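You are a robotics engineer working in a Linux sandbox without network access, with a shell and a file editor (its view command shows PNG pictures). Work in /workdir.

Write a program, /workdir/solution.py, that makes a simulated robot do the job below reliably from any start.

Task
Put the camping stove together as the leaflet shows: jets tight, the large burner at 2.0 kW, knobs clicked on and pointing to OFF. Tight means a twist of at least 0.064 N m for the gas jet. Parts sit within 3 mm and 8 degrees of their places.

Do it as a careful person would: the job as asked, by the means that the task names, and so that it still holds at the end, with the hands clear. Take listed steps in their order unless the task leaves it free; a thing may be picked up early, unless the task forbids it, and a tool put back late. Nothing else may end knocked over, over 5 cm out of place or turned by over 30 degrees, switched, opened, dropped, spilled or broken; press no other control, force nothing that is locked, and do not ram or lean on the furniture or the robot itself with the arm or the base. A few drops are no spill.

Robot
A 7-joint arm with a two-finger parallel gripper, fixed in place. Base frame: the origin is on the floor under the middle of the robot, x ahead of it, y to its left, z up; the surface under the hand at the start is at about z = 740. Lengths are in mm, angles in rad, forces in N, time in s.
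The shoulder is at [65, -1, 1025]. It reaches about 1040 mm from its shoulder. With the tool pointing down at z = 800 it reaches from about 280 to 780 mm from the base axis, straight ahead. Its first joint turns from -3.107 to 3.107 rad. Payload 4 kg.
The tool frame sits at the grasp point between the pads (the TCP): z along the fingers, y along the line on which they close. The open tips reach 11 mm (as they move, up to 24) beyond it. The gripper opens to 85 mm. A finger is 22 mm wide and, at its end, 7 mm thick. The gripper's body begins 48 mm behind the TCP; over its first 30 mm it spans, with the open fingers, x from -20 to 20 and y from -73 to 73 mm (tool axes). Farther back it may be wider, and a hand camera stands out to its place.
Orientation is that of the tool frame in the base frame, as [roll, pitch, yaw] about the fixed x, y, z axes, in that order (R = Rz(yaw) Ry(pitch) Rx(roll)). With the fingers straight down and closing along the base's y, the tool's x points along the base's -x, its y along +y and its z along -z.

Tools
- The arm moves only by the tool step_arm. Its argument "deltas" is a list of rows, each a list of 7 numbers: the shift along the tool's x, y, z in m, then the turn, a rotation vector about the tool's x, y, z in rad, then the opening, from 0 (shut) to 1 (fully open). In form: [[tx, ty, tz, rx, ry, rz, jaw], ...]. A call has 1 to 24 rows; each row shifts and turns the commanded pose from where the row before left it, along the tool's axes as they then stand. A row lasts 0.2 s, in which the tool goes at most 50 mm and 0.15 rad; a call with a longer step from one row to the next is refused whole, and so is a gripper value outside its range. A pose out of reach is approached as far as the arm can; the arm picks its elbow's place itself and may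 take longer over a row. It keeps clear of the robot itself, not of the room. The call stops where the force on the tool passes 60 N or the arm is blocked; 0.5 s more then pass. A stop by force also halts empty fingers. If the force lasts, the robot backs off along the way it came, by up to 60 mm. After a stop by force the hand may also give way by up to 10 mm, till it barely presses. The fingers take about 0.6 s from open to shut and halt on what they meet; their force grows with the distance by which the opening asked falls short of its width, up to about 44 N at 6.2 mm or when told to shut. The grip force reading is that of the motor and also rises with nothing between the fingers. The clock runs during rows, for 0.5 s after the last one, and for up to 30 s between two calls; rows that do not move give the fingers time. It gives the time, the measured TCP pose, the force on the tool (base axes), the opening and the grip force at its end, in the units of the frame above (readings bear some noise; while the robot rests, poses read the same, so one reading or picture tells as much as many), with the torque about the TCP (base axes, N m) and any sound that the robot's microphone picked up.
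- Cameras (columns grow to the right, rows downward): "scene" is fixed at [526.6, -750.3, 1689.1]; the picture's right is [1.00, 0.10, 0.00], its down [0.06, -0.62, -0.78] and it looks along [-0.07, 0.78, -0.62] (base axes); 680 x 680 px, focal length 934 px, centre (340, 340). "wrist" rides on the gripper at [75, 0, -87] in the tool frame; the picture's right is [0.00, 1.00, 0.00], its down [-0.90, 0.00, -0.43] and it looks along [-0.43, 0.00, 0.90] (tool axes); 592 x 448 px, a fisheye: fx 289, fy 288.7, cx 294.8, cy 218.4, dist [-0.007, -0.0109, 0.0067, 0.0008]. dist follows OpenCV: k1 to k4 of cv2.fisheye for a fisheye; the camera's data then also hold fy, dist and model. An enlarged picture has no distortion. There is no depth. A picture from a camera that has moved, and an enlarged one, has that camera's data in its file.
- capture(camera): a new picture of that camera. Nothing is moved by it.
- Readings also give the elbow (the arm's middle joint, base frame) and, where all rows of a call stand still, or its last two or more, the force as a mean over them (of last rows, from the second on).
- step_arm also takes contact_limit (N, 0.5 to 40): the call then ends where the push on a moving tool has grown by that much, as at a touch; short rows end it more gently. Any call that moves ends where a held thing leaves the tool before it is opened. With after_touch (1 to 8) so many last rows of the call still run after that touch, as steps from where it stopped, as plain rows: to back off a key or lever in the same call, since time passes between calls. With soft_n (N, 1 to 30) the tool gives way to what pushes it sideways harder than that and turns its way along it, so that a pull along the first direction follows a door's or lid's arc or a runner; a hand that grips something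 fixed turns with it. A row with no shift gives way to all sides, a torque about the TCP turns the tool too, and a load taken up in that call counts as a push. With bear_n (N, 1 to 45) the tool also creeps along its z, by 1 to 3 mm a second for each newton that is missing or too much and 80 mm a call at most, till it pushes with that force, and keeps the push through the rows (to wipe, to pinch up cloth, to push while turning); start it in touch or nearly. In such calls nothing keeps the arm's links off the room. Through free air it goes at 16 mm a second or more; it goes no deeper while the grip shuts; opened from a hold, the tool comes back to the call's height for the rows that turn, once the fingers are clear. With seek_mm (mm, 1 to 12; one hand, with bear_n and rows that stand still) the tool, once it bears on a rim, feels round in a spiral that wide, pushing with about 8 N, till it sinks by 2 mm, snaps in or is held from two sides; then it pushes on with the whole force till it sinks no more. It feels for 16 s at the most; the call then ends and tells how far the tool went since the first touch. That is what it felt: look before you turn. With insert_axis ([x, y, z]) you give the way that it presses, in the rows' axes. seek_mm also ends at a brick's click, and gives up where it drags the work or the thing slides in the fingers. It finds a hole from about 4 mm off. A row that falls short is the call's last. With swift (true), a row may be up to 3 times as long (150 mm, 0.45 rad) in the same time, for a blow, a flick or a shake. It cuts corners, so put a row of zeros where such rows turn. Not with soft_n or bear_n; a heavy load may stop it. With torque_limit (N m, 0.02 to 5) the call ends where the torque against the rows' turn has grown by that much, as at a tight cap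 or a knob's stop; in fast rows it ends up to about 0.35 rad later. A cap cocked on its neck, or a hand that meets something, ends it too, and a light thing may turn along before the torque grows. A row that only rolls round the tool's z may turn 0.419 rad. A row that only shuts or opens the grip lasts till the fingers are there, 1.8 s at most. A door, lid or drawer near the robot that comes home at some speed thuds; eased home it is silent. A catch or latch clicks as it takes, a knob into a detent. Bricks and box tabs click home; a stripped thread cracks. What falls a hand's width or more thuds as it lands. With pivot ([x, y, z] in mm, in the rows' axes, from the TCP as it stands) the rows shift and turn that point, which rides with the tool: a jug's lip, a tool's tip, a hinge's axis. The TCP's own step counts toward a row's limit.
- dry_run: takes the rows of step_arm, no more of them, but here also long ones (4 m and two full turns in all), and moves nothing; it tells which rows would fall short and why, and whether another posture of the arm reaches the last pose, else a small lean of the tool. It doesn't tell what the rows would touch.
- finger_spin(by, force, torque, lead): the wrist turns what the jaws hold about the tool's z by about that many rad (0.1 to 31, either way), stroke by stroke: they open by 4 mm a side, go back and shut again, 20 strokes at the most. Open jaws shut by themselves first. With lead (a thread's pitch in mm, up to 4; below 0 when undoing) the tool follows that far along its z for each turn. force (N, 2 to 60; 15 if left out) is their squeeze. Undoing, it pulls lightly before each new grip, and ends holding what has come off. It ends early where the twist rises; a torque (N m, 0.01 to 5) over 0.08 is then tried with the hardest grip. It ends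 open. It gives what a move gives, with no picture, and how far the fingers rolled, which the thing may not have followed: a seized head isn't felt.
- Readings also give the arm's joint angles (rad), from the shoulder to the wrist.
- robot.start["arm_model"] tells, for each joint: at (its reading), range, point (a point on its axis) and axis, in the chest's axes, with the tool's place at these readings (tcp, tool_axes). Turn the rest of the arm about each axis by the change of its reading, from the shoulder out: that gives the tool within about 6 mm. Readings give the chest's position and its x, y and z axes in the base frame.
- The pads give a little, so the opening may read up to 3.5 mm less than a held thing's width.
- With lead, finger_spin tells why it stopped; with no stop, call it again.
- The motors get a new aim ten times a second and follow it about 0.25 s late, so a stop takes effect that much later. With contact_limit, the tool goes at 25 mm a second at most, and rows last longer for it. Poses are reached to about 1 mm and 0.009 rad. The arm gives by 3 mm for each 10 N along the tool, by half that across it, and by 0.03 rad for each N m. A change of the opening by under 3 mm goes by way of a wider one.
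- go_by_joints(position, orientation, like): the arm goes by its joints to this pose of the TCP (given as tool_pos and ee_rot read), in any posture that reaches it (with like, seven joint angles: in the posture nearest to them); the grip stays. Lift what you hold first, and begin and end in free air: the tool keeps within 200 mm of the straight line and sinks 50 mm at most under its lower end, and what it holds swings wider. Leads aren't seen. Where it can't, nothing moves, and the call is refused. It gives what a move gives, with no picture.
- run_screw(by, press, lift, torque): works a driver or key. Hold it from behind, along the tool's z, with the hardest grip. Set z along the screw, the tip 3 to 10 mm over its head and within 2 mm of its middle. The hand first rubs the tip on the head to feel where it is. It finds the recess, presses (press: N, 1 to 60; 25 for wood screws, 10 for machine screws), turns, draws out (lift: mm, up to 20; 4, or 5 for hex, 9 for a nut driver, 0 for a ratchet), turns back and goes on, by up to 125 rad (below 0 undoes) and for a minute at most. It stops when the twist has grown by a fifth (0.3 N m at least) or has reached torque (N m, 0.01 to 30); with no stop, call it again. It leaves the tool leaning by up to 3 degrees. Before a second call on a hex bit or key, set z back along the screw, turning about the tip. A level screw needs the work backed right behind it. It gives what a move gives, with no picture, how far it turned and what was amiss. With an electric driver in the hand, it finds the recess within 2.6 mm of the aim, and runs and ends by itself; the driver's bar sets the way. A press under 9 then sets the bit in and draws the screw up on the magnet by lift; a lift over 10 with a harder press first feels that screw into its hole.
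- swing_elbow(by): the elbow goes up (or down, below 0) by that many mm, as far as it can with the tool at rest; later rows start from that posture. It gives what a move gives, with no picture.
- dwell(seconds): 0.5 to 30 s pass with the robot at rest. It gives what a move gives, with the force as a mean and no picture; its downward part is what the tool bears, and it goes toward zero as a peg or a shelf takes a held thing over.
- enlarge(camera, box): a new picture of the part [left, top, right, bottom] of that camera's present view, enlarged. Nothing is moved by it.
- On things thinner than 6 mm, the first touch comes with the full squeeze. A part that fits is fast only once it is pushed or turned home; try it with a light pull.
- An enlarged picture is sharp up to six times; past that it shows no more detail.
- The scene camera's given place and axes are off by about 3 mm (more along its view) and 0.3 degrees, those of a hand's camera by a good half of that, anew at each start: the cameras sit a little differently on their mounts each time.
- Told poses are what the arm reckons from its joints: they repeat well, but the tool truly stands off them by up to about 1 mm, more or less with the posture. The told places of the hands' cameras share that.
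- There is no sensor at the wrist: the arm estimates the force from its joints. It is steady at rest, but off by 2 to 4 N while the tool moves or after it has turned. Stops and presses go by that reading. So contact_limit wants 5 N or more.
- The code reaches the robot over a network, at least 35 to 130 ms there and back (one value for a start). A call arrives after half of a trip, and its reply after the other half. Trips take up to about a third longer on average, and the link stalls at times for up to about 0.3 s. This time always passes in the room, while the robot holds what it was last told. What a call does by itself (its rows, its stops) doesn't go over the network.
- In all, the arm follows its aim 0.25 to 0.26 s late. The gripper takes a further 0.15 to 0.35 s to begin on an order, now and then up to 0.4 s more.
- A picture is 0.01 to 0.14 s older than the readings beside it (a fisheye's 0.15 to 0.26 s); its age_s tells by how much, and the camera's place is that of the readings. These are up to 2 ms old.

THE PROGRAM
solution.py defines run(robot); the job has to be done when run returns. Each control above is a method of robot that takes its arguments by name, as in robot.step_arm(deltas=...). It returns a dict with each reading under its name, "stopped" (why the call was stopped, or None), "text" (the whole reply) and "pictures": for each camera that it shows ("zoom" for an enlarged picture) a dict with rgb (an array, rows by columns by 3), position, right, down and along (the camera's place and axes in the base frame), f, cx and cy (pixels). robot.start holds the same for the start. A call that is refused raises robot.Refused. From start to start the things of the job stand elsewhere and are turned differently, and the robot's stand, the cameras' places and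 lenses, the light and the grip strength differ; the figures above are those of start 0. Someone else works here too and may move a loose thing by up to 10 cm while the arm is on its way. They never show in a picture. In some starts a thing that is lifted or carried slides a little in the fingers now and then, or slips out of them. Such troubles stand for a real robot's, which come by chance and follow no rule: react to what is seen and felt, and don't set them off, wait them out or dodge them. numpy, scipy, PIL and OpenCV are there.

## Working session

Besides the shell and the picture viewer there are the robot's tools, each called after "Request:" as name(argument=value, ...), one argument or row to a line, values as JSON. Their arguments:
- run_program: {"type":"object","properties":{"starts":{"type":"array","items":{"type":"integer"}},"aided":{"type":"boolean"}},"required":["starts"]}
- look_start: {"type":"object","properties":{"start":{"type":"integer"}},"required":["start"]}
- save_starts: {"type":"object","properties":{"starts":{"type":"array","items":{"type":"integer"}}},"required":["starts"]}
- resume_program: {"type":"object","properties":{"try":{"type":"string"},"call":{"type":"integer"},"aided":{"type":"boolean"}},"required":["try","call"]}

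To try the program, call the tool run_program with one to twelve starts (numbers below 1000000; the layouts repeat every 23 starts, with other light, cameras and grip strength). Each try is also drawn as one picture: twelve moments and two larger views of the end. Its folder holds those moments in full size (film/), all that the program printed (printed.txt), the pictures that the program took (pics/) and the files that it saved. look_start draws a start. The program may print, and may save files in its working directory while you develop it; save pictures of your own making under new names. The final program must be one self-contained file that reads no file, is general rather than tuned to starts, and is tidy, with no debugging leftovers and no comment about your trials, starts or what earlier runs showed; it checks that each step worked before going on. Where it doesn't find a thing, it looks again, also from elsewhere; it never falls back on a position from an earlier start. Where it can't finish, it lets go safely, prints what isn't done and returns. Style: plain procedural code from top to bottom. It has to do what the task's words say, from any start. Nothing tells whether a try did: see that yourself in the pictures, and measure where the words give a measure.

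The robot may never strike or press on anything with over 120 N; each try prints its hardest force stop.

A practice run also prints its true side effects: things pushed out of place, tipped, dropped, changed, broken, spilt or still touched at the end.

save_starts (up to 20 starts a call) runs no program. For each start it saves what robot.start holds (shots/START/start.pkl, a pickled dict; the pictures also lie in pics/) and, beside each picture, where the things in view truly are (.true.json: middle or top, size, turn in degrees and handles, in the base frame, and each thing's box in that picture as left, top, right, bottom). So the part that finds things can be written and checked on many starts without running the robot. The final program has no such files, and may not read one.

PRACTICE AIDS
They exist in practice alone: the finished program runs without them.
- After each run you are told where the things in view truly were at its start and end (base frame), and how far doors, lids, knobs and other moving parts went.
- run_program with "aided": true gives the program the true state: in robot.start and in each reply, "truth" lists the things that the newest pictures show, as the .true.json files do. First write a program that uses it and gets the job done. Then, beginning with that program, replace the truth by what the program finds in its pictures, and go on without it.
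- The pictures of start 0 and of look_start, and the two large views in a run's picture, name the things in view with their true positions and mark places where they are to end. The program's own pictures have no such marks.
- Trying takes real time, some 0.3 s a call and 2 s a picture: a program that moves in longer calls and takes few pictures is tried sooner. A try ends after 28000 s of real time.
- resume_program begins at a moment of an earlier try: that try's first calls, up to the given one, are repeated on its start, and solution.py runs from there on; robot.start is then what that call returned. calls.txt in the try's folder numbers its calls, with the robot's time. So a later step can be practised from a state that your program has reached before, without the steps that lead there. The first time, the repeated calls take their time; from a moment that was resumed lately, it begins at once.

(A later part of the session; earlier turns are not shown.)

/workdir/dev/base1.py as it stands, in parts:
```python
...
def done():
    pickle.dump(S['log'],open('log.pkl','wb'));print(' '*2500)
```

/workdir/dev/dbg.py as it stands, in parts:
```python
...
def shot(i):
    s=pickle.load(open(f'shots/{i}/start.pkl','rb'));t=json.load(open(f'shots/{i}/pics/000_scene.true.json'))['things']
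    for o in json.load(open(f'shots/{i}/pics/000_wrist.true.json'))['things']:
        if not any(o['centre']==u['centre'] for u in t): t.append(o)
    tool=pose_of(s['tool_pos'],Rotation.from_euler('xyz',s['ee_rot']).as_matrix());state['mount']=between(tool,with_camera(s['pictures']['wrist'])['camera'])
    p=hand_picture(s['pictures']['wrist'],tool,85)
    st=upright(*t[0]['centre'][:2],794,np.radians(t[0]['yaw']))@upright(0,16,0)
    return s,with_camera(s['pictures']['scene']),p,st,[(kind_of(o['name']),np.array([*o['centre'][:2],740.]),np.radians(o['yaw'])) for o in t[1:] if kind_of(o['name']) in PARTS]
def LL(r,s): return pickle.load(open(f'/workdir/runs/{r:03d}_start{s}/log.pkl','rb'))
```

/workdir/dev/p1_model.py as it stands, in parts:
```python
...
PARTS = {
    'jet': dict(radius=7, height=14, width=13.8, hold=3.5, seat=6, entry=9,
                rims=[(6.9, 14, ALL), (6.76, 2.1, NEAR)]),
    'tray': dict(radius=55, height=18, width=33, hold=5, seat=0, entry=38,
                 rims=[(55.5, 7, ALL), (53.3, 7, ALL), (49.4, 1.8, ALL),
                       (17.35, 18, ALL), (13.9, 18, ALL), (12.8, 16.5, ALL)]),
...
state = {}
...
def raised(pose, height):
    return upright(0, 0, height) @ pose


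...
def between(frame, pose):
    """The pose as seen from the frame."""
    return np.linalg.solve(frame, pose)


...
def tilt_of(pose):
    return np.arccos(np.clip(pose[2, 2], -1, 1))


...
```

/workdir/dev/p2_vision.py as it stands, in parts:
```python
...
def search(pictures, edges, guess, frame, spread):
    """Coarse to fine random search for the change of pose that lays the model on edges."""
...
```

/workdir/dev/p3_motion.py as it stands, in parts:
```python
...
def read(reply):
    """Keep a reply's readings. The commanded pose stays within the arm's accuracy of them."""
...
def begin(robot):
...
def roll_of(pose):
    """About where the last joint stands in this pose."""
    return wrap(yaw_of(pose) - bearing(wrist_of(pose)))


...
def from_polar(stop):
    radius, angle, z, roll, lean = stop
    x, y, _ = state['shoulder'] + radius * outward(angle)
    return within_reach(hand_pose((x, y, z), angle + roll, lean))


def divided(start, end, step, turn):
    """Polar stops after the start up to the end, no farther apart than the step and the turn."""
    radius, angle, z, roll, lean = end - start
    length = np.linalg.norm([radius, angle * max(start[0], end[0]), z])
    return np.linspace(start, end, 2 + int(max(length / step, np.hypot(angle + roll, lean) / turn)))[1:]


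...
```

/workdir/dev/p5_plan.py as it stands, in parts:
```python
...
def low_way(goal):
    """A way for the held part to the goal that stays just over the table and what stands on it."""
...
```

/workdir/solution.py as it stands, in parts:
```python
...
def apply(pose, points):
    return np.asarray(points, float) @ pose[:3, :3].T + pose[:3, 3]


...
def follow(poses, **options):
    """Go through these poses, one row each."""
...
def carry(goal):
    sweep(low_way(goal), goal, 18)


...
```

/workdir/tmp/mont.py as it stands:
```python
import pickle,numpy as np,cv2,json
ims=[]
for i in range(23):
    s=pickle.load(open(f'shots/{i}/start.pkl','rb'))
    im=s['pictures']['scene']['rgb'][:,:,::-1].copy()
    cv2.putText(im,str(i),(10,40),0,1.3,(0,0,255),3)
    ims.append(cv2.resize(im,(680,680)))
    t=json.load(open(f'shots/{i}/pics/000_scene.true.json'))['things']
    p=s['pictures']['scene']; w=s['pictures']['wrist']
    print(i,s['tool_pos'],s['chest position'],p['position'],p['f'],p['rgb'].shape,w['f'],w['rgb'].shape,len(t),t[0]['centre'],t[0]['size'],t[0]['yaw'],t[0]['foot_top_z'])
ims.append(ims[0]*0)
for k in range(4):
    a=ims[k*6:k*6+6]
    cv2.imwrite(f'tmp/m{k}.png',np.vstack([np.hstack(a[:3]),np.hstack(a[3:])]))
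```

```bash
cd /workdir && cat dev/p6_measure.py dev/p7_job.py dev/logwrap.py
```

```text
# ------------------------------------------------------------------ measuring

def find_stove():
    """Spot the stove in the scene picture, else with the hand camera from several places."""
    pictures = [state['scene']]
    for angle in (None, 0.8, 0.0, -0.8, 1.6):
        if angle is not None:
            travel(hand_pose(state['shoulder'] + 400 * outward(angle) + (0, 0, 40), angle, 0.45))
            pictures = [look_around(), look_at_scene()]
        for picture in pictures:
            pose = spot_stove(picture)
            if pose is not None:
                state['stove'] = pose
                return
    raise Trouble('the stove was not found')


def calibrate():
    """Fit the stove's pose and the hand camera's mount together, to views from all sides."""
    edges, pictures, pairs, spread = stove_edges(), [], [], (10, 10, 2, 0, 0, 0.02)
    for x, y, z, roll, lean in ((0, -30, 130, 1.9, 0), (-40, -50, 90, 0.9, 0.2), (0, -60, 100, 0, 0.55),
                                (40, -50, 90, -0.9, -0.1), (0, -30, 110, -1.9, 0)):
        position = apply(state['stove'], (x, y, z))
        travel(within_reach(hand_pose(position, bearing(position) + roll, lean), 10))
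        picture = look(apply(state['stove'], (x, -20, 0)), 125)
        pose, quality = fit([picture], edges, state['stove'], spread)
        if quality > 0.45:
            pictures.append(picture)
            pairs.append(match_edges(picture, edges, pose, 0.4)[0])
            state['stove'], spread = upright(*pose[:2, 3], TABLE + DECK, yaw_of(pose)), (4, 4, 2, 0, 0, 0.01)
    if len(pictures) < 3:
        raise Trouble('the stove could not be measured')

    def unpack(values):
        values = values * (2, 2, 2, 0.004, 0.004, 0.004, 8, 8, 1, 0.05)
        return pose_of(values[:3], turned(values[3:6])) @ state['mount'], state['stove'] @ upright(*values[6:])

    def residuals(values):
        mount, stove = unpack(values)
        for picture in pictures:
            picture['camera'] = picture['tool'] @ mount
        return np.concatenate([misfit(*each, stove) for each in zip(pictures, pairs)] + [values / 2] * 32)

    state['mount'], state['stove'] = unpack(least_squares(residuals, np.zeros(10), loss='soft_l1').x)


def survey(places=(-390, -130, 130, 390), y=-90):
    """Look over the table from these places along the stove, and note what lies there."""
    stove, pictures = state['stove'], []
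    for x in sorted(places, reverse=bool(between(stove, state['tool'])[0, 3] > 0)):
        pose = hand_pose((0, 0, 0), yaw_of(stove) + (np.pi if x < 0 else 0), 0.2)
        pose[:3, 3] = apply(stove, (x, y, 330)) - apply(pose, state['mount'][:3, 3])
        travel(within_reach(pose, 20))
        pictures.append(look_around())
        note_parts(pictures[-1], floor_plan(stove @ upright(x, -50, 0), 330, 360, CELL))
    return pictures


def measure_part(kind, guess, spread, is_turn_known=True):
    """Look at a part that stands about at the guess. Gives its pose, or None if it is not there."""
    picture = look_at_part(kind, guess, 6 + 2.5 * spread[0])
    if not is_turn_known and key_edges(kind) is not None:
        guess = best_yaw(picture, kind, fit([picture], round_edges(kind), guess, spread)[0])
        spread = np.minimum(spread, 1)
    spread = [*spread[:5], 0 if key_edges(kind) is None else 0.04]
    pose, quality = fit([picture], part_edges(kind), guess, spread)
    return pose if quality > 0.45 else None


def locate(kind, side):
    """Find a loose part of this kind and measure it from above."""
    searches = [((-500, -260, -10, 260, 500), -170), ((-390, -130, 130, 390), -30)]
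    for _ in range(12):
        known = [entry for entry in state['loose'] if entry[1] == kind]
        if not known:
            if not searches:
                break
            survey(*searches.pop(0))
            continue
        position = max(known, key=lambda entry: min(entry[0], 0.7) + side * entry[2] @ state['stove'][:3, 0] / 1e4)[2]
        travel(viewpoint(position, 200 + PARTS[kind]['height']))
        note_parts(look_around(), floor_plan(pose_of(position), 240, 240, CELL))
        near = [there for _, other, there in state['loose'] if other == kind and np.linalg.norm(there - position) < 25]
        if near:
            forget_part(near[0])
            guess = upright(*near[0][:2], table_top())
            pose = measure_part(kind, guess, (2, 2, 0.5, 0, 0, 0), is_turn_known=False)
            if pose is not None:
                return pose
    raise Trouble(f'no loose {kind} was found standing on the table')


def measure_stove(point, radius):
    """Measure the stove anew round this point of it, past the part in the fingers."""
    picture = look(apply(state['stove'], point), radius)
    if state['held'] not in (None, 'support'):
        part = PARTS[state['held']]
        outline = np.vstack([ring(part['radius'] + 1, z)[:, :3] for z in (0, part['height'])])
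        blank_out(picture, apply(state['tool'] @ state['grip'], outline))
    edges = stove_edges()
    pose, quality = fit([picture], edges, state['stove'], (1.5, 1.5, 0.5, 0, 0, 0.003), state['stove'] @ upright(*point))
    if quality > 0.3:
        state['stove'] = pose
    return quality > 0.3


def measure_grip():
    """Measure how the part sits in the fingers now: it may have slid or tipped between the pads."""
    kind, tool = state['held'], state['tool']
    guess = tool @ state['grip']
    picture, frame = look_at_part(kind, guess, 10), pose_of(apply(tool, (0, 0, 15)), tool[:3, :3])
    twist = 0 if key_edges(kind) is None else 0.01
    pose, quality = fit([picture], part_edges(kind), guess, (0.4, 0.4, 0.3, 0.005, 0.01, twist), frame)
    slid, better = fit([picture], part_edges(kind), guess, (3, 0.5, 3, 0.01, 0.1, 3 * twist), frame)
    if better > quality + 0.07:
        pose, quality = slid, better
    if quality < 0.35:
        raise Trouble(f'the {kind} does not sit in the fingers')
    state['grip'] = between(tool, pose)


# ------------------------------------------------------------------ handling a part

def is_holding():
    return abs(state['opening'] - PARTS[state['held']]['width']) < 3


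def pick(kind, pose, tool):
    """Take the part that stands at this pose, with the tool at that one."""
    part, grip = PARTS[kind], between(tool, pose)
    rise = part['height'] - part['hold'] + 14
    state['jaw'] = part['width'] + TAKE_GAP
    travel(raised(tool, rise))
    pose = measure_part(kind, pose, (1.5, 1.5, 0.5, 0, 0, 0))
    if pose is None:
        raise Trouble(f'the {kind} is no longer where it was seen')
    tool = pose @ np.linalg.inv(grip)
    follow([raised(tool, rise - 6)])
    if sink_to(tool, 4) > 2:
        raise Trouble(f'the fingers met something beside the {kind}')
    set_jaw(0)
    state['held'] = kind
    pose = measure_part(kind, pose, (1, 1, 0.3, 0.005, 0.005, 0)) if is_holding() else None
    if pose is None:
        release()
        raise Trouble(f'the fingers missed the {kind}')
    state['grip'] = between(state['tool'], pose)
    go_straight(raised(state['aim'], 12), 6)


def release():
    part = PARTS[state['held']]
    state['held'] = None
    set_jaw(part['width'] + LEAVE_GAP)
    go_straight(within_reach(raised(state['aim'], part['height'] - part['hold'] + 22)), 12)


def sink_to(goal, step):
    """Feel down to the goal, and on after a touch that gives way. Gives the height that is left."""
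    left = np.inf
    while True:
        touched = feel_to(goal, 7, step)
        before, left = left, state['tool'][2, 3] - goal[2, 3]
        if not touched or left < 2.5 or before - left < 1:
            return left


def tool_for(place, planned):
    """The tool's pose that brings the held part to this place, headed about as planned."""
    turn = wrap(yaw_of(planned) - yaw_of(place @ np.linalg.inv(state['grip'])))
    symmetry = {'tray': 2 * np.pi, 'knob': 2 * np.pi, 'support': np.pi / 2}.get(state['held'])
    if symmetry:
        turn = symmetry * round(turn / symmetry)
    return place @ upright(0, 0, 0, turn) @ np.linalg.inv(state['grip'])


def put_down(tool):
    carry(within_reach(raised(tool, 12)))
    sink_to(raised(tool, -1.5), 2.5)
    release()


def put_on(kind, side, planned):
    """Carry the held part over its seat, measure both, and slide it on."""
    part, seat = PARTS[kind], seat_of(kind, side)
    below = [pose for _, at, pose in state['fitted'] if at == side]
    if kind.endswith(('crown', 'cap')):
        seat[:2, 3] += 0.6 * (below[-1][:2, 3] - seat[:2, 3])
    for attempt, miss in enumerate(((0, 0), (0, 0), (1.2, 0), (-1.2, 0), (0, 1.2), (0, -1.2))):
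        hover = raised(tool_for(state['stove'] @ seat, planned), part['entry'] + 22)
        hover[:3, 3] -= 14 * outward(yaw_of(hover))
        (go_straight if attempt else carry)(within_reach(hover))
        if not is_holding():
            raise Trouble(f'the {kind} slipped out of the fingers')
        measure_grip()
        if not measure_stove(seat[:3, 3] * (1, 1, 0), {'knob': 30, 'tray': 110, 'support': 110}.get(kind, 75)):
            raise Trouble('the stove is not where it was')
        goal = tool_for(upright(*apply(upright(0, 0, 0, yaw_of(planned)), (*miss, 0))) @ state['stove'] @ seat, planned)
        go_straight(raised(goal, part['entry'] + 4), 10)
        height = sink_to(raised(goal, -1.5), 1.8) - 1.5
        print('   height', round(height, 1), 'error', ((goal - state['tool']) @ state['grip'])[:2, 3].round(2))
        if height < part['entry'] - 3:
            return goal
        go_straight(raised(state['aim'], 8), 4)
    raise Trouble(f'the {kind} does not go on')


def tighten_jet(side):
    part = PARTS['jet']
    centre = apply(state['stove'] @ seat_of('jet', side), (0, 0, 0))
    for lean in np.arange(0, 0.3, 0.01):
        tool = pose_of(centre + (0, 0, 3)) @ grip_pose('jet', bearing(centre), lean)
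        if spare_reach(tool) > 4:
            break
    go_straight(within_reach(raised(tool, 16)))
    if sink_to(tool, 3) > 2:
        raise Trouble('the fingers do not get round the jet')
    for _ in range(3):
        reply = read(state['robot'].finger_spin(by=26, torque=0.11, lead=PITCH))
        if reply['stopped']:
            break
    state['jaw'] = state['opening']
    go_straight(within_reach(raised(state['aim'], 32)), 12)
    go_straight(within_reach(raised(tool, 32)))


def press_knob(goal):
    down = goal[:3, :3].T @ (0, 0, -1)
    for force in (12, 12, 18, 26):
        reply = rest(8, bear_n=force, insert_axis=down.tolist())
        print('   press', force, state['tool'][2, 3] - goal[2, 3], reply['wrist_force'])
        if 'snap' in reply['text']:
            break


def install(kind, side):
    for _ in range(5):
        try:
            pose = locate(kind, side)
            place, grip = None, choose_grip(kind, pose, state['stove'] @ seat_of(kind, side), 0.25 if kind in ('jet', 'knob') else 0.7)
            if grip is None:
                place = free_place(kind)
                grip = choose_grip(kind, pose, place, 1.1)
            if grip is None:
                raise Trouble(f'the hand cannot get at the {kind}')
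            taking, leaving = grip
            print('   PLAN lean %.2f rolls %.1f %.1f' % (np.arcsin(taking[:3, 2] @ outward(yaw_of(taking))), roll_of(taking), roll_of(leaving)), place is not None)
            try:
                pick(kind, pose, taking)
            except Trouble:
                state['loose'].append((0.45, kind, np.array([*pose[:2, 3], TABLE])))
                raise
            if place is not None:
                put_down(leaving)
                state['loose'].append((1, kind, np.array([*place[:2, 3], TABLE])))
                continue
            goal = put_on(kind, side, leaving)
            if kind == 'knob':
                press_knob(goal)
            guess = goal @ state['grip']
            release()
            if kind == 'jet':
                tighten_jet(side)
            pose = measure_part(kind, guess, (1, 1, 1.5, 0.02, 0.02, 0))
            if pose is None:
                raise Trouble(f'the {kind} is not on its seat')
            print('   SEATED', kind, side, (between(state['stove'], pose) - seat_of(kind, side))[:3, 3].round(2), round(np.degrees(tilt_of(pose)), 1))
            state['fitted'].append((kind, side, between(state['stove'], pose)))
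            return
        except Trouble as trouble:
            print('TROUBLE', trouble)
            if state['held']:
                rest(3)
                look_around()
                look_at_scene()
                if is_holding():
                    raise
                print('LOST', [(o['name'], o['centre'], o['tilt']) for o in state.get('truth', []) if kind.split()[-1] in o['name']])
                state['held'] = None
                slip = state['tool'][:3, 3]
                state['jaw'] = 85
                travel(viewpoint(np.array([*slip[:2], 794]), 230))
                look(np.array([*slip[:2], 794]), 120)
                note_parts(look_around(), floor_plan(pose_of(slip), 300, 300, CELL))
            elif 'no loose' in str(trouble):
                raise
    raise Trouble('gave up')


def run(robot):
    begin(robot)
    jobs = [(kind, side) for kind in ('jet', 'tray', 'tube') for side in (-1, 1)]
    jobs += [('large crown', -1), ('small crown', 1), ('large cap', -1), ('small cap', 1)]
    jobs += [(kind, side) for kind in ('support', 'knob') for side in (-1, 1)]
    try:
        find_stove()
        calibrate()
        print('mount', state['mount'][:3, 3], rotvec_of(state['mount'][:3, :3]), state['stove'][:3, 3])
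        note_leaflet(survey())
        print([(round(float(s), 2), k, p[:2].round().tolist()) for s, k, p in state['loose']], len(state['leaflet']))
        for kind, side in jobs:
            print('==', kind, side)
            install(kind, side)
    except Trouble as trouble:
        print('STOP', trouble)
    travel(viewpoint(apply(state['stove'], (0, -100, 0)), 300))
    look_around()


# ---- development logging
import pickle as _pk, time as _tm
_LOG=[]
_hp=hand_picture
def hand_picture(raw,tool,opening):
    p=_hp(raw,tool,opening);p['n']=len(_LOG)
    _LOG.append(dict(raw={k:(cv2.imencode('.png',v)[1] if k=='rgb' else v) for k,v in raw.items()},tool=tool,opening=opening,tag=state.get('tag'),mount=state['mount'],fits=[],stove=state.get('stove'),fitted=list(state['fitted'])))
    return p
def _d(T): return '%.2f %.2f %.2f yaw %.1f tilt %.1f'%(*T[:3,3],np.degrees(yaw_of(T)),np.degrees(tilt_of(T)))
_fit=fit
def fit(pictures,edges,guess,spread,frame=None):
    import sys
    T,q=_fit(pictures,edges,guess,spread,frame)
    if 'n' in pictures[-1]:
        _LOG[pictures[-1]['n']]['fits'].append(dict(pics=[p['n'] for p in pictures],free=[np.packbits(p['free']) for p in pictures],edges=edges,guess=guess,spread=spread,frame=frame,T=T,q=q,who=sys._getframe(1).f_code.co_name))
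    print('      fit',sys._getframe(1).f_code.co_name,[p.get('n') for p in pictures],_d(T),'d',np.round(T[:3,3]-guess[:3,3],1),'q %.2f'%q)
    return T,q
_read=read
_STD={'text','clock','tool_pos','ee_rot','wrist_force','ft_torque','opening','gripper_force','joint angles','elbow',"joints allow a turn about the tool's z of",'chest position','chest axes','truth','pictures','mean force'}
def read(r):
    x=[l[:150] for l in r['text'].split('\n') if l.split(':')[0] not in _STD]
    x=[l.split(': the force on the tool changed')[0] for l in x]
    if x: print('      t',r['clock'],r['tool_pos'],'F',r['wrist_force'],'o',r['opening'],x)
    if 'truth' in r: state['truth']=r['truth']
    return _read(r)
_run=run
def run(robot):
    t=_tm.time()
    try: _run(robot)
    finally:
        _pk.dump(_LOG,open('log.pkl','wb'));print('real time',round(_tm.time()-t));print(' '*2500)
```

```bash
cd /workdir; cat dev/sum.py dev/dbg.py dev/mont.py; ls runs | tail -30; ls runs/012_start8; nproc
```

```text
import sys,glob,re
for a in sys.argv[1:]:
  lo,hi=(a.split('-')*2)[:2] if '-' in a else (a,a)
  for n in range(int(lo),int(hi)+1):
    for d in glob.glob(f'/workdir/runs/{n:03d}_*'):
        try: L=[l.strip() for l in open(d+'/printed.txt') if l.strip()]
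        except FileNotFoundError: continue
        cur='';out=[];seated=0;worst=0;tw=sn=0
        for l in L:
            if l.startswith('=='): cur=l[3:];nh=0
            elif l.startswith('SEATED'):
                seated+=1;v=[float(x) for x in re.search(r'\[(.*)\]',l).group(1).split()];e=sum(x*x for x in v)**.5;worst=max(worst,e)
                if e>2: out.append(l)
            elif l.startswith('fit'):
                q=float(l.split()[-1])
                if q<(.4 if 'measure_stove' in l else .6): out.append(f'{cur}: '+re.sub(r'\] .* d ','] d ',l,count=1))
            elif l.startswith('height'):
                nh+=1;h=float(l.split()[1])
                if nh>1 or h>(10 if 'knob' in cur else 4 if 'jet' in cur else 1.5): out.append(f'{cur}: {l}')
            elif l.startswith('PLAN'):
                if 'True' in l: out.append(f'{cur}: {l}')
            elif l.startswith('t '):
                tw+='twist at the wrist rose to the torque' in l;sn+='heard: snap' in l
                if not re.search(r"\['stopped in row \d+'\]|strokes: \d+'\]|rose to the torque asked for'\]|\['heard: snap'\]",l): out.append(f'{cur}: {l[:260]}')
            elif not re.match(r'mount|\[\(|press 12|real time',l): out.append(f'{cur}: {l[:260]}')
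        print(d.split('/')[-1],'seated',seated,'worst %.1f'%worst,'tight',tw,'snap',sn,L[-1][:30] if L else '')
        for o in out[:14]: print('    ',o)
import sys,pickle,time,glob,json,os
sys.path.insert(0,'/workdir/dev')
from mont import mont
for f in sorted(glob.glob('/workdir/dev/p[0-9]_*.py')): exec(compile(open(f).read(),f,'exec'))
np.set_printoptions(suppress=True,precision=2,linewidth=170)
state.update(fitted=[],mount=np.eye(4))
def draw(pic,edges,pose,label=''):
    im=pic['rgb'][:,:,::-1].copy();im=(255*(im/255)**.7).astype(np.uint8);im[pic['free']==0,0]=120
    sh,px,_,_=visible_edges(pic,edges,pose);find_edges(pic)
    (P,F,N),_=match_edges(pic,edges,pose,.3)
    for u,v in px: cv2.circle(im,(int(round(u)),int(round(v))),2,(0,0,255),-1)
    if len(P):
        for u,v in project(pic,apply(pose,P)): cv2.circle(im,(int(round(u)),int(round(v))),2,(0,255,0),-1)
    cv2.putText(im,label,(5,25),0,.9,(255,255,0),2)
    return im
def desc(T): return '%s yaw %.1f tilt %.1f'%(T[:3,3],np.degrees(yaw_of(T)),np.degrees(tilt_of(T)))
def load(run): return pickle.load(open(glob.glob(f'/workdir/runs/{run:03d}_*/log.pkl')[0],'rb'))
def getpic(l,mount=None):
    state['mount']=l['mount'] if mount is None else mount
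    return hand_picture(dict(l['raw'],rgb=cv2.imdecode(l['raw']['rgb'],1)),l['tool'],l['opening'])
def kind_of(n): k=n.replace('burner ','');return k if k in PARTS else k.split()[-1]
def shot(i):
    s=pickle.load(open(f'shots/{i}/start.pkl','rb'));t=json.load(open(f'shots/{i}/pics/000_scene.true.json'))['things']
    for o in json.load(open(f'shots/{i}/pics/000_wrist.true.json'))['things']:
        if not any(o['centre']==u['centre'] for u in t): t.append(o)
    tool=pose_of(s['tool_pos'],Rotation.from_euler('xyz',s['ee_rot']).as_matrix());state['mount']=between(tool,with_camera(s['pictures']['wrist'])['camera'])
    p=hand_picture(s['pictures']['wrist'],tool,85)
    st=upright(*t[0]['centre'][:2],794,np.radians(t[0]['yaw']))@upright(0,16,0)
    return s,with_camera(s['pictures']['scene']),p,st,[(kind_of(o['name']),np.array([*o['centre'][:2],740.]),np.radians(o['yaw'])) for o in t[1:] if kind_of(o['name']) in PARTS]
def LL(r,s): return pickle.load(open(f'/workdir/runs/{r:03d}_start{s}/log.pkl','rb'))
import sys,cv2,numpy as np
def mont(ims,cols,out,w=None):
    if w: ims=[cv2.resize(a,(w,int(a.shape[0]*w/a.shape[1])),interpolation=cv2.INTER_AREA) for a in ims]
    H=max(a.shape[0] for a in ims);W=max(a.shape[1] for a in ims)
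    rows=(len(ims)+cols-1)//cols;M=np.zeros((rows*H,cols*W,3),np.uint8)
    for i,a in enumerate(ims): M[i//cols*H:i//cols*H+a.shape[0],i%cols*W:i%cols*W+a.shape[1]]=a
    cv2.imwrite(out,M)
if __name__=='__main__':
    ims=[]
    for f in sys.argv[3:]:
        a=cv2.imread(f);cv2.putText(a,f.split('/')[-1][:-4],(5,20),0,.7,(0,0,255),2);ims.append(a)
    mont(ims,int(sys.argv[1]),'/workdir/tmp/a.png',int(sys.argv[2]))
002_start1
004_start0
005_start0
006_start0
007_start0
008_start0
009_start7
010_start0
011_start11
011_start12
011_start15
011_start2
011_start3
011_start7
012_start1
012_start10
012_start11
012_start13
012_start14
012_start16
012_start17
012_start4
012_start5
012_start6
012_start8
012_start9
calls.txt
film
film.png
log.pkl
pics
printed.txt
solution.py
2
```

```bash
cd /workdir && grep -n "" runs/012_start8/printed.txt | cut -c1-220 | sed -n 1,60p; head -c 3000 runs/012_start8/calls.txt
```

```text
1:      fit calibrate [0] 356.41 483.92 794.87 yaw -44.3 tilt 0.0 d [-0.1 -7.1  0.9] q 0.84
2:      fit calibrate [1] 357.56 481.01 794.66 yaw -44.3 tilt 0.0 d [ 1.2 -2.9  0.7] q 0.93
3:      fit calibrate [2] 355.72 478.01 793.80 yaw -44.4 tilt 0.0 d [-1.8 -3.  -0.2] q 0.90
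4:      fit calibrate [3] 352.70 478.06 794.82 yaw -44.3 tilt 0.0 d [-3.   0.   0.8] q 0.83
5:      fit calibrate [4] 350.55 480.66 794.77 yaw -44.4 tilt 0.0 d [-2.1  2.6  0.8] q 0.86
6:mount [ 75.5305145   -1.36609883 -86.4694144 ] [-0.34629615 -0.3488946   1.54258424] [354.0245095  481.26069952 794.03687193]
7:[(1.01, 'knob', [315.0, 265.0]), (0.99, 'tube', [59.0, 490.0]), (0.99, 'tube', [207.0, 360.0]), (0.99, 'large crown', [592.0, 175.0]), (0.98, 'jet', [225.0, 286.0]), (0.98, 'jet', [245.0, 319.0]), (0.97, 'knob', [111.0
8:== jet -1
9:      fit measure_part [10] 246.20 318.22 740.06 yaw -0.0 tilt 0.0 d [0.  0.7 0. ] q 1.00
10:   PLAN lean 0.00 rolls 0.0 -0.0 False
11:      fit measure_part [11] 246.35 319.41 739.96 yaw -0.0 tilt 0.0 d [ 0.1  1.2 -0.1] q 1.00
12:      fit measure_part [12] 246.52 319.56 739.81 yaw -0.0 tilt 0.0 d [ 0.2  0.2 -0.1] q 0.94
13:      fit measure_grip [13] 284.72 530.44 831.44 yaw 5.5 tilt 0.2 d [-0.  -0.1 -0.1] q 0.91
14:      fit measure_grip [13] 284.60 530.16 831.00 yaw 5.5 tilt 0.3 d [-0.1 -0.4 -0.5] q 0.91
15:      fit measure_stove [14] 353.89 481.40 794.04 yaw -44.3 tilt 0.0 d [-0.1  0.1  0. ] q 0.90
16:   height 2.5 error [ 0.21 -1.07]
17:      t 132.5 [290.2, 542.7, 829.5] F [0.0, -0.2, 1.5] o 21.6 ['fingers rolled: 15.882', 'strokes: 6']
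18:      t 158.7 [290.1, 543.3, 828.9] F [1.3, 0.7, -1.1] o 21.6 ['fingers rolled: 2.513', 'strokes: 3', 'stopped: the twist at the wrist rose to the torque asked for']
19:      fit measure_part [15] 290.70 543.79 800.04 yaw 5.6 tilt 0.4 d [-0.2  1.   0. ] q 0.94
20:   SEATED jet -1 [-0.8   0.57  0.  ] 0.4
21:== jet 1
22:      fit measure_part [17] 225.31 285.47 740.09 yaw -0.0 tilt 0.0 d [ 0.2 -0.6  0. ] q 1.00
23:   PLAN lean 0.00 rolls 0.0 -0.1 False
24:      fit measure_part [18] 225.53 286.51 740.08 yaw -0.0 tilt 0.0 d [ 0.2  1.  -0. ] q 1.00
25:      fit measure_part [19] 226.01 286.80 739.96 yaw 0.0 tilt 0.0 d [ 0.5  0.3 -0.1] q 0.88
26:TROUBLE the jet slipped out of the fingers
27:LOST [('gas jet', [290.0, 543.0, 807.0], 0), ('gas jet', [406.0, 410.0, 884.0], 2)]
28:      t 188.3 [359.4, 353.2, 938.4] F [1.3, 0.4, -0.7] o 85.2 ['heard: thud']
29:      fit measure_part [24] 504.80 466.76 740.04 yaw -0.0 tilt 0.0 d [-0.8  1.  -0. ] q 0.18
30:      fit measure_part [35] 507.01 465.96 740.03 yaw -0.0 tilt 0.0 d [ 1.6  0.2 -0. ] q 0.24
31:TROUBLE no loose jet was found standing on the table
32:STOP no loose jet was found standing on the table
33:real time 412
34:                                                                                                                                                                                                                         
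1 3.4 s step_arm
2 3.5 s enlarge
3 7.3 s step_arm
4 7.3 s enlarge
5 11.0 s step_arm
6 11.0 s enlarge
7 15.5 s step_arm
8 15.5 s enlarge
9 19.3 s step_arm
10 19.3 s enlarge
11 23.5 s step_arm
12 23.5 s capture
13 26.9 s step_arm
14 26.9 s capture
15 33.8 s step_arm
16 35.5 s step_arm
17 35.6 s capture
18 39.2 s step_arm
19 39.3 s capture
20 45.5 s step_arm
21 45.5 s capture
22 46.0 s enlarge
23 48.5 s step_arm
24 48.6 s enlarge
25 49.5 s step_arm
26 51.1 s step_arm
27 52.2 s step_arm
28 52.3 s enlarge
29 53.8 s step_arm
30 59.3 s step_arm
31 59.3 s enlarge
32 59.7 s enlarge
33 61.4 s step_arm
34 63.7 s step_arm
35 65.3 s step_arm
36 66.7 s step_arm
37 67.6 s step_arm
38 68.6 s step_arm
39 70.3 s step_arm
40 132.5 s finger_spin
41 158.7 s finger_spin
42 160.0 s step_arm
43 165.4 s step_arm
44 166.3 s step_arm
45 166.4 s enlarge
46 169.8 s step_arm
47 170.7 s step_arm
48 170.7 s capture
49 171.2 s enlarge
50 173.8 s step_arm
51 173.8 s enlarge
52 174.8 s step_arm
53 176.3 s step_arm
54 177.5 s step_arm
55 177.5 s enlarge
56 179.1 s step_arm
57 184.5 s step_arm
58 185.3 s step_arm
59 186.4 s step_arm
60 186.5 s capture
61 186.6 s capture
62 188.3 s step_arm
63 188.4 s enlarge
64 188.5 s capture
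65 191.1 s step_arm
66 192.0 s step_arm
67 192.1 s capture
68 192.5 s enlarge
69 196.6 s step_arm
70 197.6 s step_arm
71 197.6 s capture
72 201.0 s step_arm
73 201.1 s capture
74 207.1 s step_arm
75 208.9 s step_arm
76 208.9 s capture
77 212.5 s step_arm
78 213.5 s step_arm
79 213.5 s capture
80 216.9 s step_arm
81 217.9 s step_arm
82 217.9 s capture
83 220.8 s step_arm
84 220.8 s capture
85 224.5 s step_arm
86 224.7 s capture
87 230.7 s step_arm
88 232.5 s step_arm
89 232.5 s capture
90 236.0 s step_arm
91 236.0 s capture
92 240.8 s step_arm
93 240.9 s capture
94 241.3 s enlarge
95 244.3 s step_arm
96 244.3 s capture
```

```bash
cd /workdir && cat > tmp/c1.py <<'EOF'
exec(open('dev/dbg.py').read())
class R: pass
for s in (1,4,5,6,8,10,11,13,14,17):
    L=LL(12,s); sh,scene,_,st,things=shot(s)
    r=R(); r.start=sh; begin(r)
    txt=open(f'runs/012_start{s}/printed.txt').read().split('\n')
    cur=None;lastpart=None;done=set()
    import re
    for l in txt:
        if l.startswith('=='): cur=l[3:].rsplit(' ',1)
        m=re.search(r'fit (\w+) \[(\d+)\]',l)
        if m and m.group(1)=='measure_part': lastpart=int(m.group(2))
        if (m and m.group(1)=='measure_grip' or 'slipped out' in l) and lastpart not in done:
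            done.add(lastpart)
            a=L[lastpart];b=L[lastpart+1]
            kind=cur[0]
            state.update(stove=a['stove'],fitted=a['fitted'],held=kind,grip=between(a['tool'],a['fits'][-1]['T']),aim=raised(a['tool'],12),roll=roll_of(a['tool']),loose=[])
            stops=low_way(b['tool'])
            P=[from_polar(st_) for x,y in zip(stops,stops[1:]) for st_ in divided(x,y,2,0.12)]
            Q=np.array([between(a['stove'],p@state['grip'])[:3,3] for p in P])
            d=np.min([np.hypot(Q[:,0]-x,Q[:,1]+99) for x in (-88,88)],0)-3-PARTS[kind]['radius']
            low=Q[:,2]<15.5
            tip=max([np.degrees(tilt_of(f['T'])) for f in b['fits']],default=-1); q=max([f['q'] for f in b['fits']],default=-1)
            dm=d[low].min() if low.any() else 99
            if dm<3 or tip>3 or q<0.6: print(s,cur,'spindle gap %.1f'%dm,'z there %.1f'%Q[d<max(0,dm)+0.1,2].min(),'tip %.1f q %.2f'%(tip,q))
EOF
python3 tmp/c1.py
```

```text
1 ['tube', '1'] spindle gap -7.7 z there 12.0 tip 19.1 q 0.74
1 ['knob', '-1'] spindle gap -6.2 z there 12.1 tip 0.1 q 0.92
1 ['knob', '1'] spindle gap -5.6 z there 12.1 tip 0.2 q 0.93
4 ['knob', '-1'] spindle gap -5.6 z there 12.1 tip 1.3 q 0.93
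4 ['knob', '1'] spindle gap -6.4 z there 12.1 tip 0.2 q 0.94
5 ['tube', '-1'] spindle gap -11.2 z there 12.0 tip 26.8 q 0.85
5 ['tube', '1'] spindle gap 0.1 z there 12.1 tip 0.2 q 0.95
5 ['knob', '-1'] spindle gap -6.2 z there 12.1 tip 0.5 q 0.91
5 ['knob', '1'] spindle gap -6.0 z there 12.0 tip 0.2 q 0.89
6 ['tube', '-1'] spindle gap -9.9 z there 12.0 tip 24.2 q 0.91
6 ['tube', '1'] spindle gap -4.9 z there 12.0 tip 1.9 q 0.99
6 ['knob', '-1'] spindle gap -5.6 z there 12.1 tip 0.2 q 0.93
6 ['knob', '1'] spindle gap -6.4 z there 12.0 tip 0.2 q 0.82
8 ['jet', '1'] spindle gap 16.3 z there 12.0 tip -1.0 q -1.00
10 ['jet', '1'] spindle gap -0.9 z there 12.0 tip 0.7 q 0.91
10 ['knob', '-1'] spindle gap -7.4 z there 12.1 tip 1.3 q 0.87
10 ['knob', '1'] spindle gap -5.8 z there 12.1 tip 0.1 q 0.91
11 ['jet', '-1'] spindle gap -4.2 z there 12.0 tip 0.5 q 0.91
11 ['support', '-1'] spindle gap 134.3 z there 15.5 tip 4.8 q 0.77
13 ['tube', '1'] spindle gap -8.1 z there 12.0 tip 24.3 q 0.83
13 ['knob', '-1'] spindle gap -5.9 z there 12.1 tip 0.0 q 0.90
13 ['knob', '1'] spindle gap -6.0 z there 12.1 tip 0.3 q 0.83
14 ['tube', '-1'] spindle gap -6.1 z there 12.0 tip 14.4 q 0.95
14 ['tube', '1'] spindle gap -13.1 z there 12.0 tip 17.3 q 0.69
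17 ['jet', '1'] spindle gap 1.2 z there 12.0 tip 0.2 q 0.94
17 ['tube', '-1'] spindle gap -6.0 z there 12.0 tip 11.0 q 0.97
17 ['knob', '-1'] spindle gap -5.6 z there 12.0 tip 0.3 q 0.94
17 ['knob', '1'] spindle gap -6.3 z there 12.0 tip 0.1 q 0.89
```

```bash
cd /workdir; grep -n -B3 -A6 "TROUBLE" runs/012_start4/printed.txt runs/012_start9/printed.txt runs/011_start11/printed.txt | cut -d/ -f2- | cut -c1-330 | head -70; grep -n "" runs/012_start11/printed.txt | tail -12 | cut -c1-200
```

```text
012_start4/printed.txt-95-      fit measure_part [60] 25.75 711.05 738.48 yaw -0.0 tilt 0.0 d [ 0.1 -0.8 -1.8] q 0.99
012_start4/printed.txt-96-      fit measure_part [61] 25.57 711.60 739.59 yaw 0.0 tilt 0.1 d [-0.2  0.5  1.1] q 0.97
012_start4/printed.txt-97-      t 492.9 [104.5, 663.0, 779.1] F [1.0, -2.1, -0.7] o 0.0 ['stopped in row 10: the held thing left the tool; the commanded pose is now the measured one']
012_start4/printed.txt:98:TROUBLE the arm was stopped in row 10: the held thing left the tool; the commanded pose is now the measured one
012_start4/printed.txt-99-LOST [('large burner crown', [326.0, 593.0, 828.0], 0), ('small burner crown', [119.0, 671.0, 748.0], 0)]
012_start4/printed.txt-100-      fit measure_part [66] 119.74 670.20 740.35 yaw -0.0 tilt 0.0 d [-1.2  0.4  1. ] q 0.95
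012_start4/printed.txt-101-   PLAN lean 0.00 rolls -0.1 0.1 False
012_start4/printed.txt-102-      fit measure_part [67] 119.99 670.43 739.64 yaw -0.0 tilt 0.0 d [ 0.2  0.2 -0.7] q 0.98
012_start4/printed.txt-103-      fit measure_part [68] 119.14 670.39 739.71 yaw -0.0 tilt 0.1 d [-0.8 -0.   0.1] q 0.97
012_start4/printed.txt-104-      fit measure_grip [69] 443.96 457.34 853.85 yaw -24.9 tilt 0.3 d [0.1 0.  0.1] q 0.99
--
012_start9/printed.txt-141-      fit measure_part [89] 645.60 295.84 739.34 yaw -3.2 tilt 0.0 d [-0.1 -0.6  0. ] q 0.81
012_start9/printed.txt-142-      fit measure_part [90] 645.57 296.46 739.79 yaw -3.1 tilt 0.2 d [-0.   0.6  0.5] q 0.81
012_start9/printed.txt-143-      t 596.1 [585.4, 331.7, 887.2] F [-0.1, 0.6, -0.7] o 0.0 ['stopped in row 11: the held thing left the tool; the commanded pose is now the measured one']
012_start9/printed.txt:144:TROUBLE the arm was stopped in row 11: the held thing left the tool; the commanded pose is now the measured one
012_start9/printed.txt-145-LOST [('pan support', [356.0, 557.0, 829.0], 0), ('pan support', [598.0, 312.0, 775.0], 0)]
012_start9/printed.txt-146-      fit measure_part [95] 598.18 311.19 739.68 yaw -0.0 tilt 0.0 d [ 0.6 -0.7 -1. ] q 0.94
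012_start9/printed.txt-147-      fit measure_part [95] 598.21 311.20 739.62 yaw -80.6 tilt 0.0 d [ 0.   0.  -0.1] q 0.83
012_start9/printed.txt-148-   PLAN lean 0.00 rolls -0.4 0.8 False
012_start9/printed.txt-149-      fit measure_part [96] 597.94 311.55 740.07 yaw -80.8 tilt 0.0 d [-0.3  0.4  0.5] q 0.77
012_start9/printed.txt-150-      fit measure_part [97] 597.98 311.07 739.47 yaw -80.8 tilt 0.3 d [ 0.  -0.5 -0.6] q 0.78
--
012_start9/printed.txt-173-      t 667.6 [188.8, 111.3, 878.6] F [0.2, -0.9, 0.7] o 40.3 ['out of reach, approached as far as the arm can: row 5 (row 5: joint 4 at its end (1 is at the shoulder); short by 9.0 mm and 0.0 rad)']
012_start9/printed.txt-174-      t 668.3 [189.0, 111.4, 878.7] F [0.0, -0.9, -0.7] o 40.3 ['out of reach, approached as far as the arm can: row 1 (row 1: joint 4 at its end (1 is at the shoulder); short by 7.0 mm and 0.0 rad)']
012_start9/printed.txt-175-      t 669.1 [189.0, 111.4, 878.7] F [0.3, -1.1, -1.0] o 40.3 ['out of reach, approached as far as the arm can: row 1 (row 1: joint 4 at its end (1 is at the shoulder); short by 7.0 mm and 0.0 rad)']
012_start9/printed.txt:176:TROUBLE the arm fell short of its aim
012_start9/printed.txt-177-      t 670.7 [189.3, 111.7, 879.9] F [-3.7, -1.0, 1.0] o 40.3 ['out of reach, approached as far as the arm can: row 4 (row 4: joint 4 at its end (1 is at the shoulder); short by 8.0 mm and 0.0 rad)']
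012_start9/printed.txt-178-      t 671.5 [189.5, 111.6, 878.6] F [-2.4, -0.5, 1.1] o 40.3 ['out of reach, approached as far as the arm can: row 1 (row 1: joint 4 at its end (1 is at the shoulder); short by 7.0 mm and 0.0 rad)']
012_start9/printed.txt-179-      t 672.3 [189.7, 111.7, 878.7] F [-2.5, -0.3, 0.7] o 40.3 ['out of reach, approached as far as the arm can: row 1 (row 1: joint 4 at its end (1 is at the shoulder); short by 7.0 mm and 0.0 rad)']
012_start9/printed.txt:180:TROUBLE the arm fell short of its aim
012_start9/printed.txt-181-      t 674.1 [189.8, 111.6, 878.4] F [-0.4, 0.6, 0.1] o 40.3 ['out of reach, approached as far as the arm can: row 4 (row 4: joint 4 at its end (1 is at the shoulder); short by 7.0 mm and 0.0 rad)']
012_start9/printed.txt-182-      t 674.9 [190.0, 111.7, 878.5] F [-1.2, 0.8, -0.1] o 40.3 ['out of reach, approached as far as the arm can: row 1 (row 1: joint 4 at its end (1 is at the shoulder); short by 7.0 mm and 0.0 rad)']
012_start9/printed.txt-183-      t 685.9 [164.0, 94.8, 904.9] F [-0.5, 1.3, -1.0] o 40.3 ['out of reach, approached as far as the arm can: row 3 (row 3: joint 4 at its end (1 is at the shoulder); short by 17.0 mm and 0.122 rad)']
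012_start9/printed.txt-184-      t 686.7 [163.4, 95.5, 903.8] F [0.0, 1.6, -1.2] o 40.3 ['out of reach, approached as far as the arm can: row 1 (row 1: joint 4 at its end (1 is at the shoulder); short by 11.0 mm and 0.035 rad)']
012_start9/printed.txt-185-      t 687.4 [163.3, 96.5, 902.7] F [1.1, 2.6, -1.2] o 40.3 ['out of reach, approached as far as the arm can: row 1 (row 1: joint 4 at its end (1 is at the shoulder); short by 11.0 mm and 0.035 rad)']
012_start9/printed.txt:186:TROUBLE the arm fell short of its aim
012_start9/printed.txt-187-      t 688.8 [151.9, 102.4, 905.6] F [-2.5, -1.6, -0.4] o 40.3 ['out of reach, approached as far as the arm can: row 4 (row 4: joint 4 at its end (1 is at the shoulder); short by 34.0 mm and 0.0 rad)']
012_start9/printed.txt-188-      t 689.5 [151.8, 103.3, 904.6] F [-0.3, -1.4, 0.0] o 40.3 ['out of reach, approached as far as the arm can: row 1 (row 1: joint 4 at its end (1 is at the shoulder); short by 11.0 mm and 0.0 rad)']
012_start9/printed.txt-189-      t 690.3 [151.9, 103.1, 903.7] F [-0.2, 0.1, -0.9] o 40.3 ['out of reach, approached as far as the arm can: row 1 (row 1: joint 4 at its end (1 is at the shoulder); short by 10.0 mm and 0.0 rad)']
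012_start9/printed.txt:190:TROUBLE the arm fell short of its aim
012_start9/printed.txt-191-      t 691.6 [151.0, 103.4, 904.6] F [-0.9, 1.3, 0.3] o 40.3 ['out of reach, approached as far as the arm can: row 4 (row 4: joint 4 at its end (1 is at the shoulder); short by 32.0 mm and 0.0 rad)']
012_start9/printed.txt-192-      t 692.4 [150.9, 104.0, 903.6] F [0.0, 0.2, 0.2] o 40.3 ['out of reach, approached as far as the arm can: row 1 (row 1: joint 4 at its end (1 is at the shoulder); short by 10.0 mm and 0.0 rad)']
012_start9/printed.txt-193-      t 693.1 [151.2, 104.9, 902.8] F [-1.4, 0.6, 0.1] o 40.3 ['out of reach, approached as far as the arm can: row 1 (row 1: joint 4 at its end (1 is at the shoulder); short by 10.0 mm and 0.0 rad)']
012_start9/printed.txt:194:TROUBLE the arm fell short of its aim
012_start9/printed.txt-195-STOP gave up
012_start9/printed.txt-196-real time 1327
012_start9/printed.txt-197-                                                                                                                                                                                                                                                                                                               
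--
011_start11/printed.txt-25-      fit measure_part [18] 319.02 437.24 740.51 yaw -0.0 tilt 0.0 d [ 1.   0.6 -0.3] q 0.96
011_start11/printed.txt-26-      fit measure_part [19] 318.80 437.81 740.46 yaw -0.0 tilt 0.0 d [-0.2  0.6 -0. ] q 0.85
011_start11/printed.txt-27-      t 182.9 [494.6, 457.6, 878.9] F [-0.2, -1.9, -2.2] o 0.0 ['heard: thud', 'stopped in row 13: the held thing left the tool; the commanded pose is now the measured one']
011_start11/printed.txt:28:TROUBLE the arm was stopped in row 13: the held thing left the tool; the commanded pose is now the measured one
011_start11/printed.txt-29-LOST [('gas jet', [378.0, 465.0, 747.0], 88), ('gas jet', [432.0, 628.0, 807.0], 0)]
011_start11/printed.txt-30-      fit measure_part [22] 647.18 547.37 740.77 yaw -0.0 tilt 0.0 d [ 0.  -2.2  0. ] q 0.18
011_start11/printed.txt-31-      fit measure_part [29] 377.02 465.12 740.74 yaw -0.0 tilt 0.0 d [-0.9 -1.2 -0. ] q 0.24
011_start11/printed.txt-32-      fit measure_part [35] 647.35 547.23 740.77 yaw -0.0 tilt 0.0 d [ 0.9 -1.6  0. ] q 0.20
011_start11/printed.txt-33-      fit measure_part [37] 376.86 465.96 740.79 yaw -0.0 tilt 0.0 d [-0.6  0.   0. ] q 0.32
011_start11/printed.txt:34:TROUBLE no loose jet was found standing on the table
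011_start11/printed.txt-35-      fit measure_part [44] 376.99 465.06 740.80 yaw -0.0 tilt 0.0 d [ 0.1 -0.2  0. ] q 0.24
011_start11/printed.txt-36-      fit measure_part [50] 647.49 547.38 740.75 yaw -0.0 tilt 0.0 d [ 0.5 -1.9 -0. ] q 0.24
011_start11/printed.txt-37-      fit measure_part [52] 376.69 466.12 740.77 yaw -0.0 tilt 0.0 d [0.3 1.3 0. ] q 0.29
011_start11/printed.txt:38:TROUBLE no loose jet was found standing on the table
011_start11/printed.txt-39-      fit measure_part [59] 376.89 464.90 740.84 yaw -0.0 tilt 0.0 d [-1.  -1.4  0.1] q 0.32
011_start11/printed.txt-40-      fit measure_part [65] 647.29 547.33 740.76 yaw -0.0 tilt 0.0 d [ 0.3 -2.  -0. ] q 0.26
011_start11/printed.txt-41-      fit measure_part [67] 376.57 466.00 740.81 yaw -0.0 tilt 0.0 d [-0.9  0.1  0. ] q 0.29
011_start11/printed.txt:42:TROUBLE no loose jet was found standing on the table
011_start11/printed.txt-43-      fit measure_part [74] 376.47 465.12 740.77 yaw -0.0 tilt 0.0 d [-0.4 -0.2  0. ] q 0.26
011_start11/printed.txt-44-      fit measure_part [80] 647.31 547.19 740.77 yaw -0.0 tilt 0.0 d [-0.1 -1.7  0. ] q 0.23
011_start11/printed.txt-45-      fit measure_part [82] 376.44 465.03 740.83 yaw -0.0 tilt 0.0 d [-1.5  0.2  0.1] q 0.29
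011_start11/printed.txt:46:TROUBLE no loose jet was found standing on the table
126:      fit measure_part [80] 338.70 809.76 740.77 yaw -0.0 tilt 0.0 d [-0.6 -1.6 -0.8] q 0.93
127:      fit measure_part [80] 338.79 809.69 740.75 yaw 109.2 tilt 0.0 d [ 0.1 -0.1 -0. ] q 0.83
128:   PLAN lean 0.60 rolls 0.9 0.7 False
129:      fit measure_part [81] 338.52 809.68 741.17 yaw 109.0 tilt 0.0 d [-0.3 -0.   0.4] q 0.81
130:      fit measure_part [82] 338.49 809.70 740.71 yaw 109.6 tilt 0.5 d [-0.   0.  -0.5] q 0.85
131:      fit measure_grip [83] 432.72 611.80 825.36 yaw 91.0 tilt 0.7 d [ 0.1 -0.8 -0.2] q 0.37
132:      fit measure_grip [83] 432.60 607.71 822.85 yaw 90.5 tilt 4.8 d [-0.  -4.9 -2.7] q 0.77
133:      fit measure_stove [84] 494.64 565.82 795.37 yaw -44.7 tilt 0.0 d [-0.2  1.  -0.2] q 0.24
134:TROUBLE the stove is not where it was
135:STOP the stove is not where it was
136:real time 1046
137:                                                                                                                                                                                                    
```

```bash
cd /workdir && cat > tmp/c2.py <<'EOF'
exec(open('dev/dbg.py').read())
L=LL(12,8)
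a=L[19];b=L[20]
import json
sh,scene,_,st,things=shot(8)
loose=[(1,k,p.tolist()) for k,p,y in things if k!='jet']
D=dict(stove=a['stove'].tolist(),grip=between(a['tool'],a['fits'][-1]['T']).tolist(),goal=b['tool'].tolist(),mount=a['mount'].tolist(),loose=loose)
src=''.join(open(f).read() for f in sorted(glob.glob('dev/p[0-9]_*.py')))
src+='''
D=%r
def run(robot):
    robot.start['pictures']={c:robot.capture(camera=c)['pictures'][c] for c in ('scene','wrist')}
    robot.start['arm_model']=%r
    begin(robot)
    state.update(stove=np.array(D['stove']),grip=np.array(D['grip']),mount=np.array(D['mount']),held='jet',jaw=0,loose=[(s,k,np.array(p)) for s,k,p in D['loose']])
    def go(poses):
        for i in range(0,len(poses),2):
            r=follow(poses[i:i+2])
            t=robot.capture(camera='wrist')['truth']
            c=[o for o in t if 'jet' in o['name']]
            c=min(c,key=lambda o:np.linalg.norm(np.array(o['centre'])-state['tool'][:3,3]))
            print(r['clock'],between(state['stove'],state['tool'])[:3,3].round(1),r['opening'],r['gripper_force'],r['stopped'],apply(np.linalg.inv(state['tool']),c['centre']).round(1),c['tilt'])
    globals()['go']=go
    carry(np.array(D['goal']))
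'''%(D,json.loads(json.dumps(sh['arm_model'],default=lambda a:a.tolist())))
open('solution.py','w').write(src)
EOF
python3 tmp/c2.py
```

```text
(no output)
```

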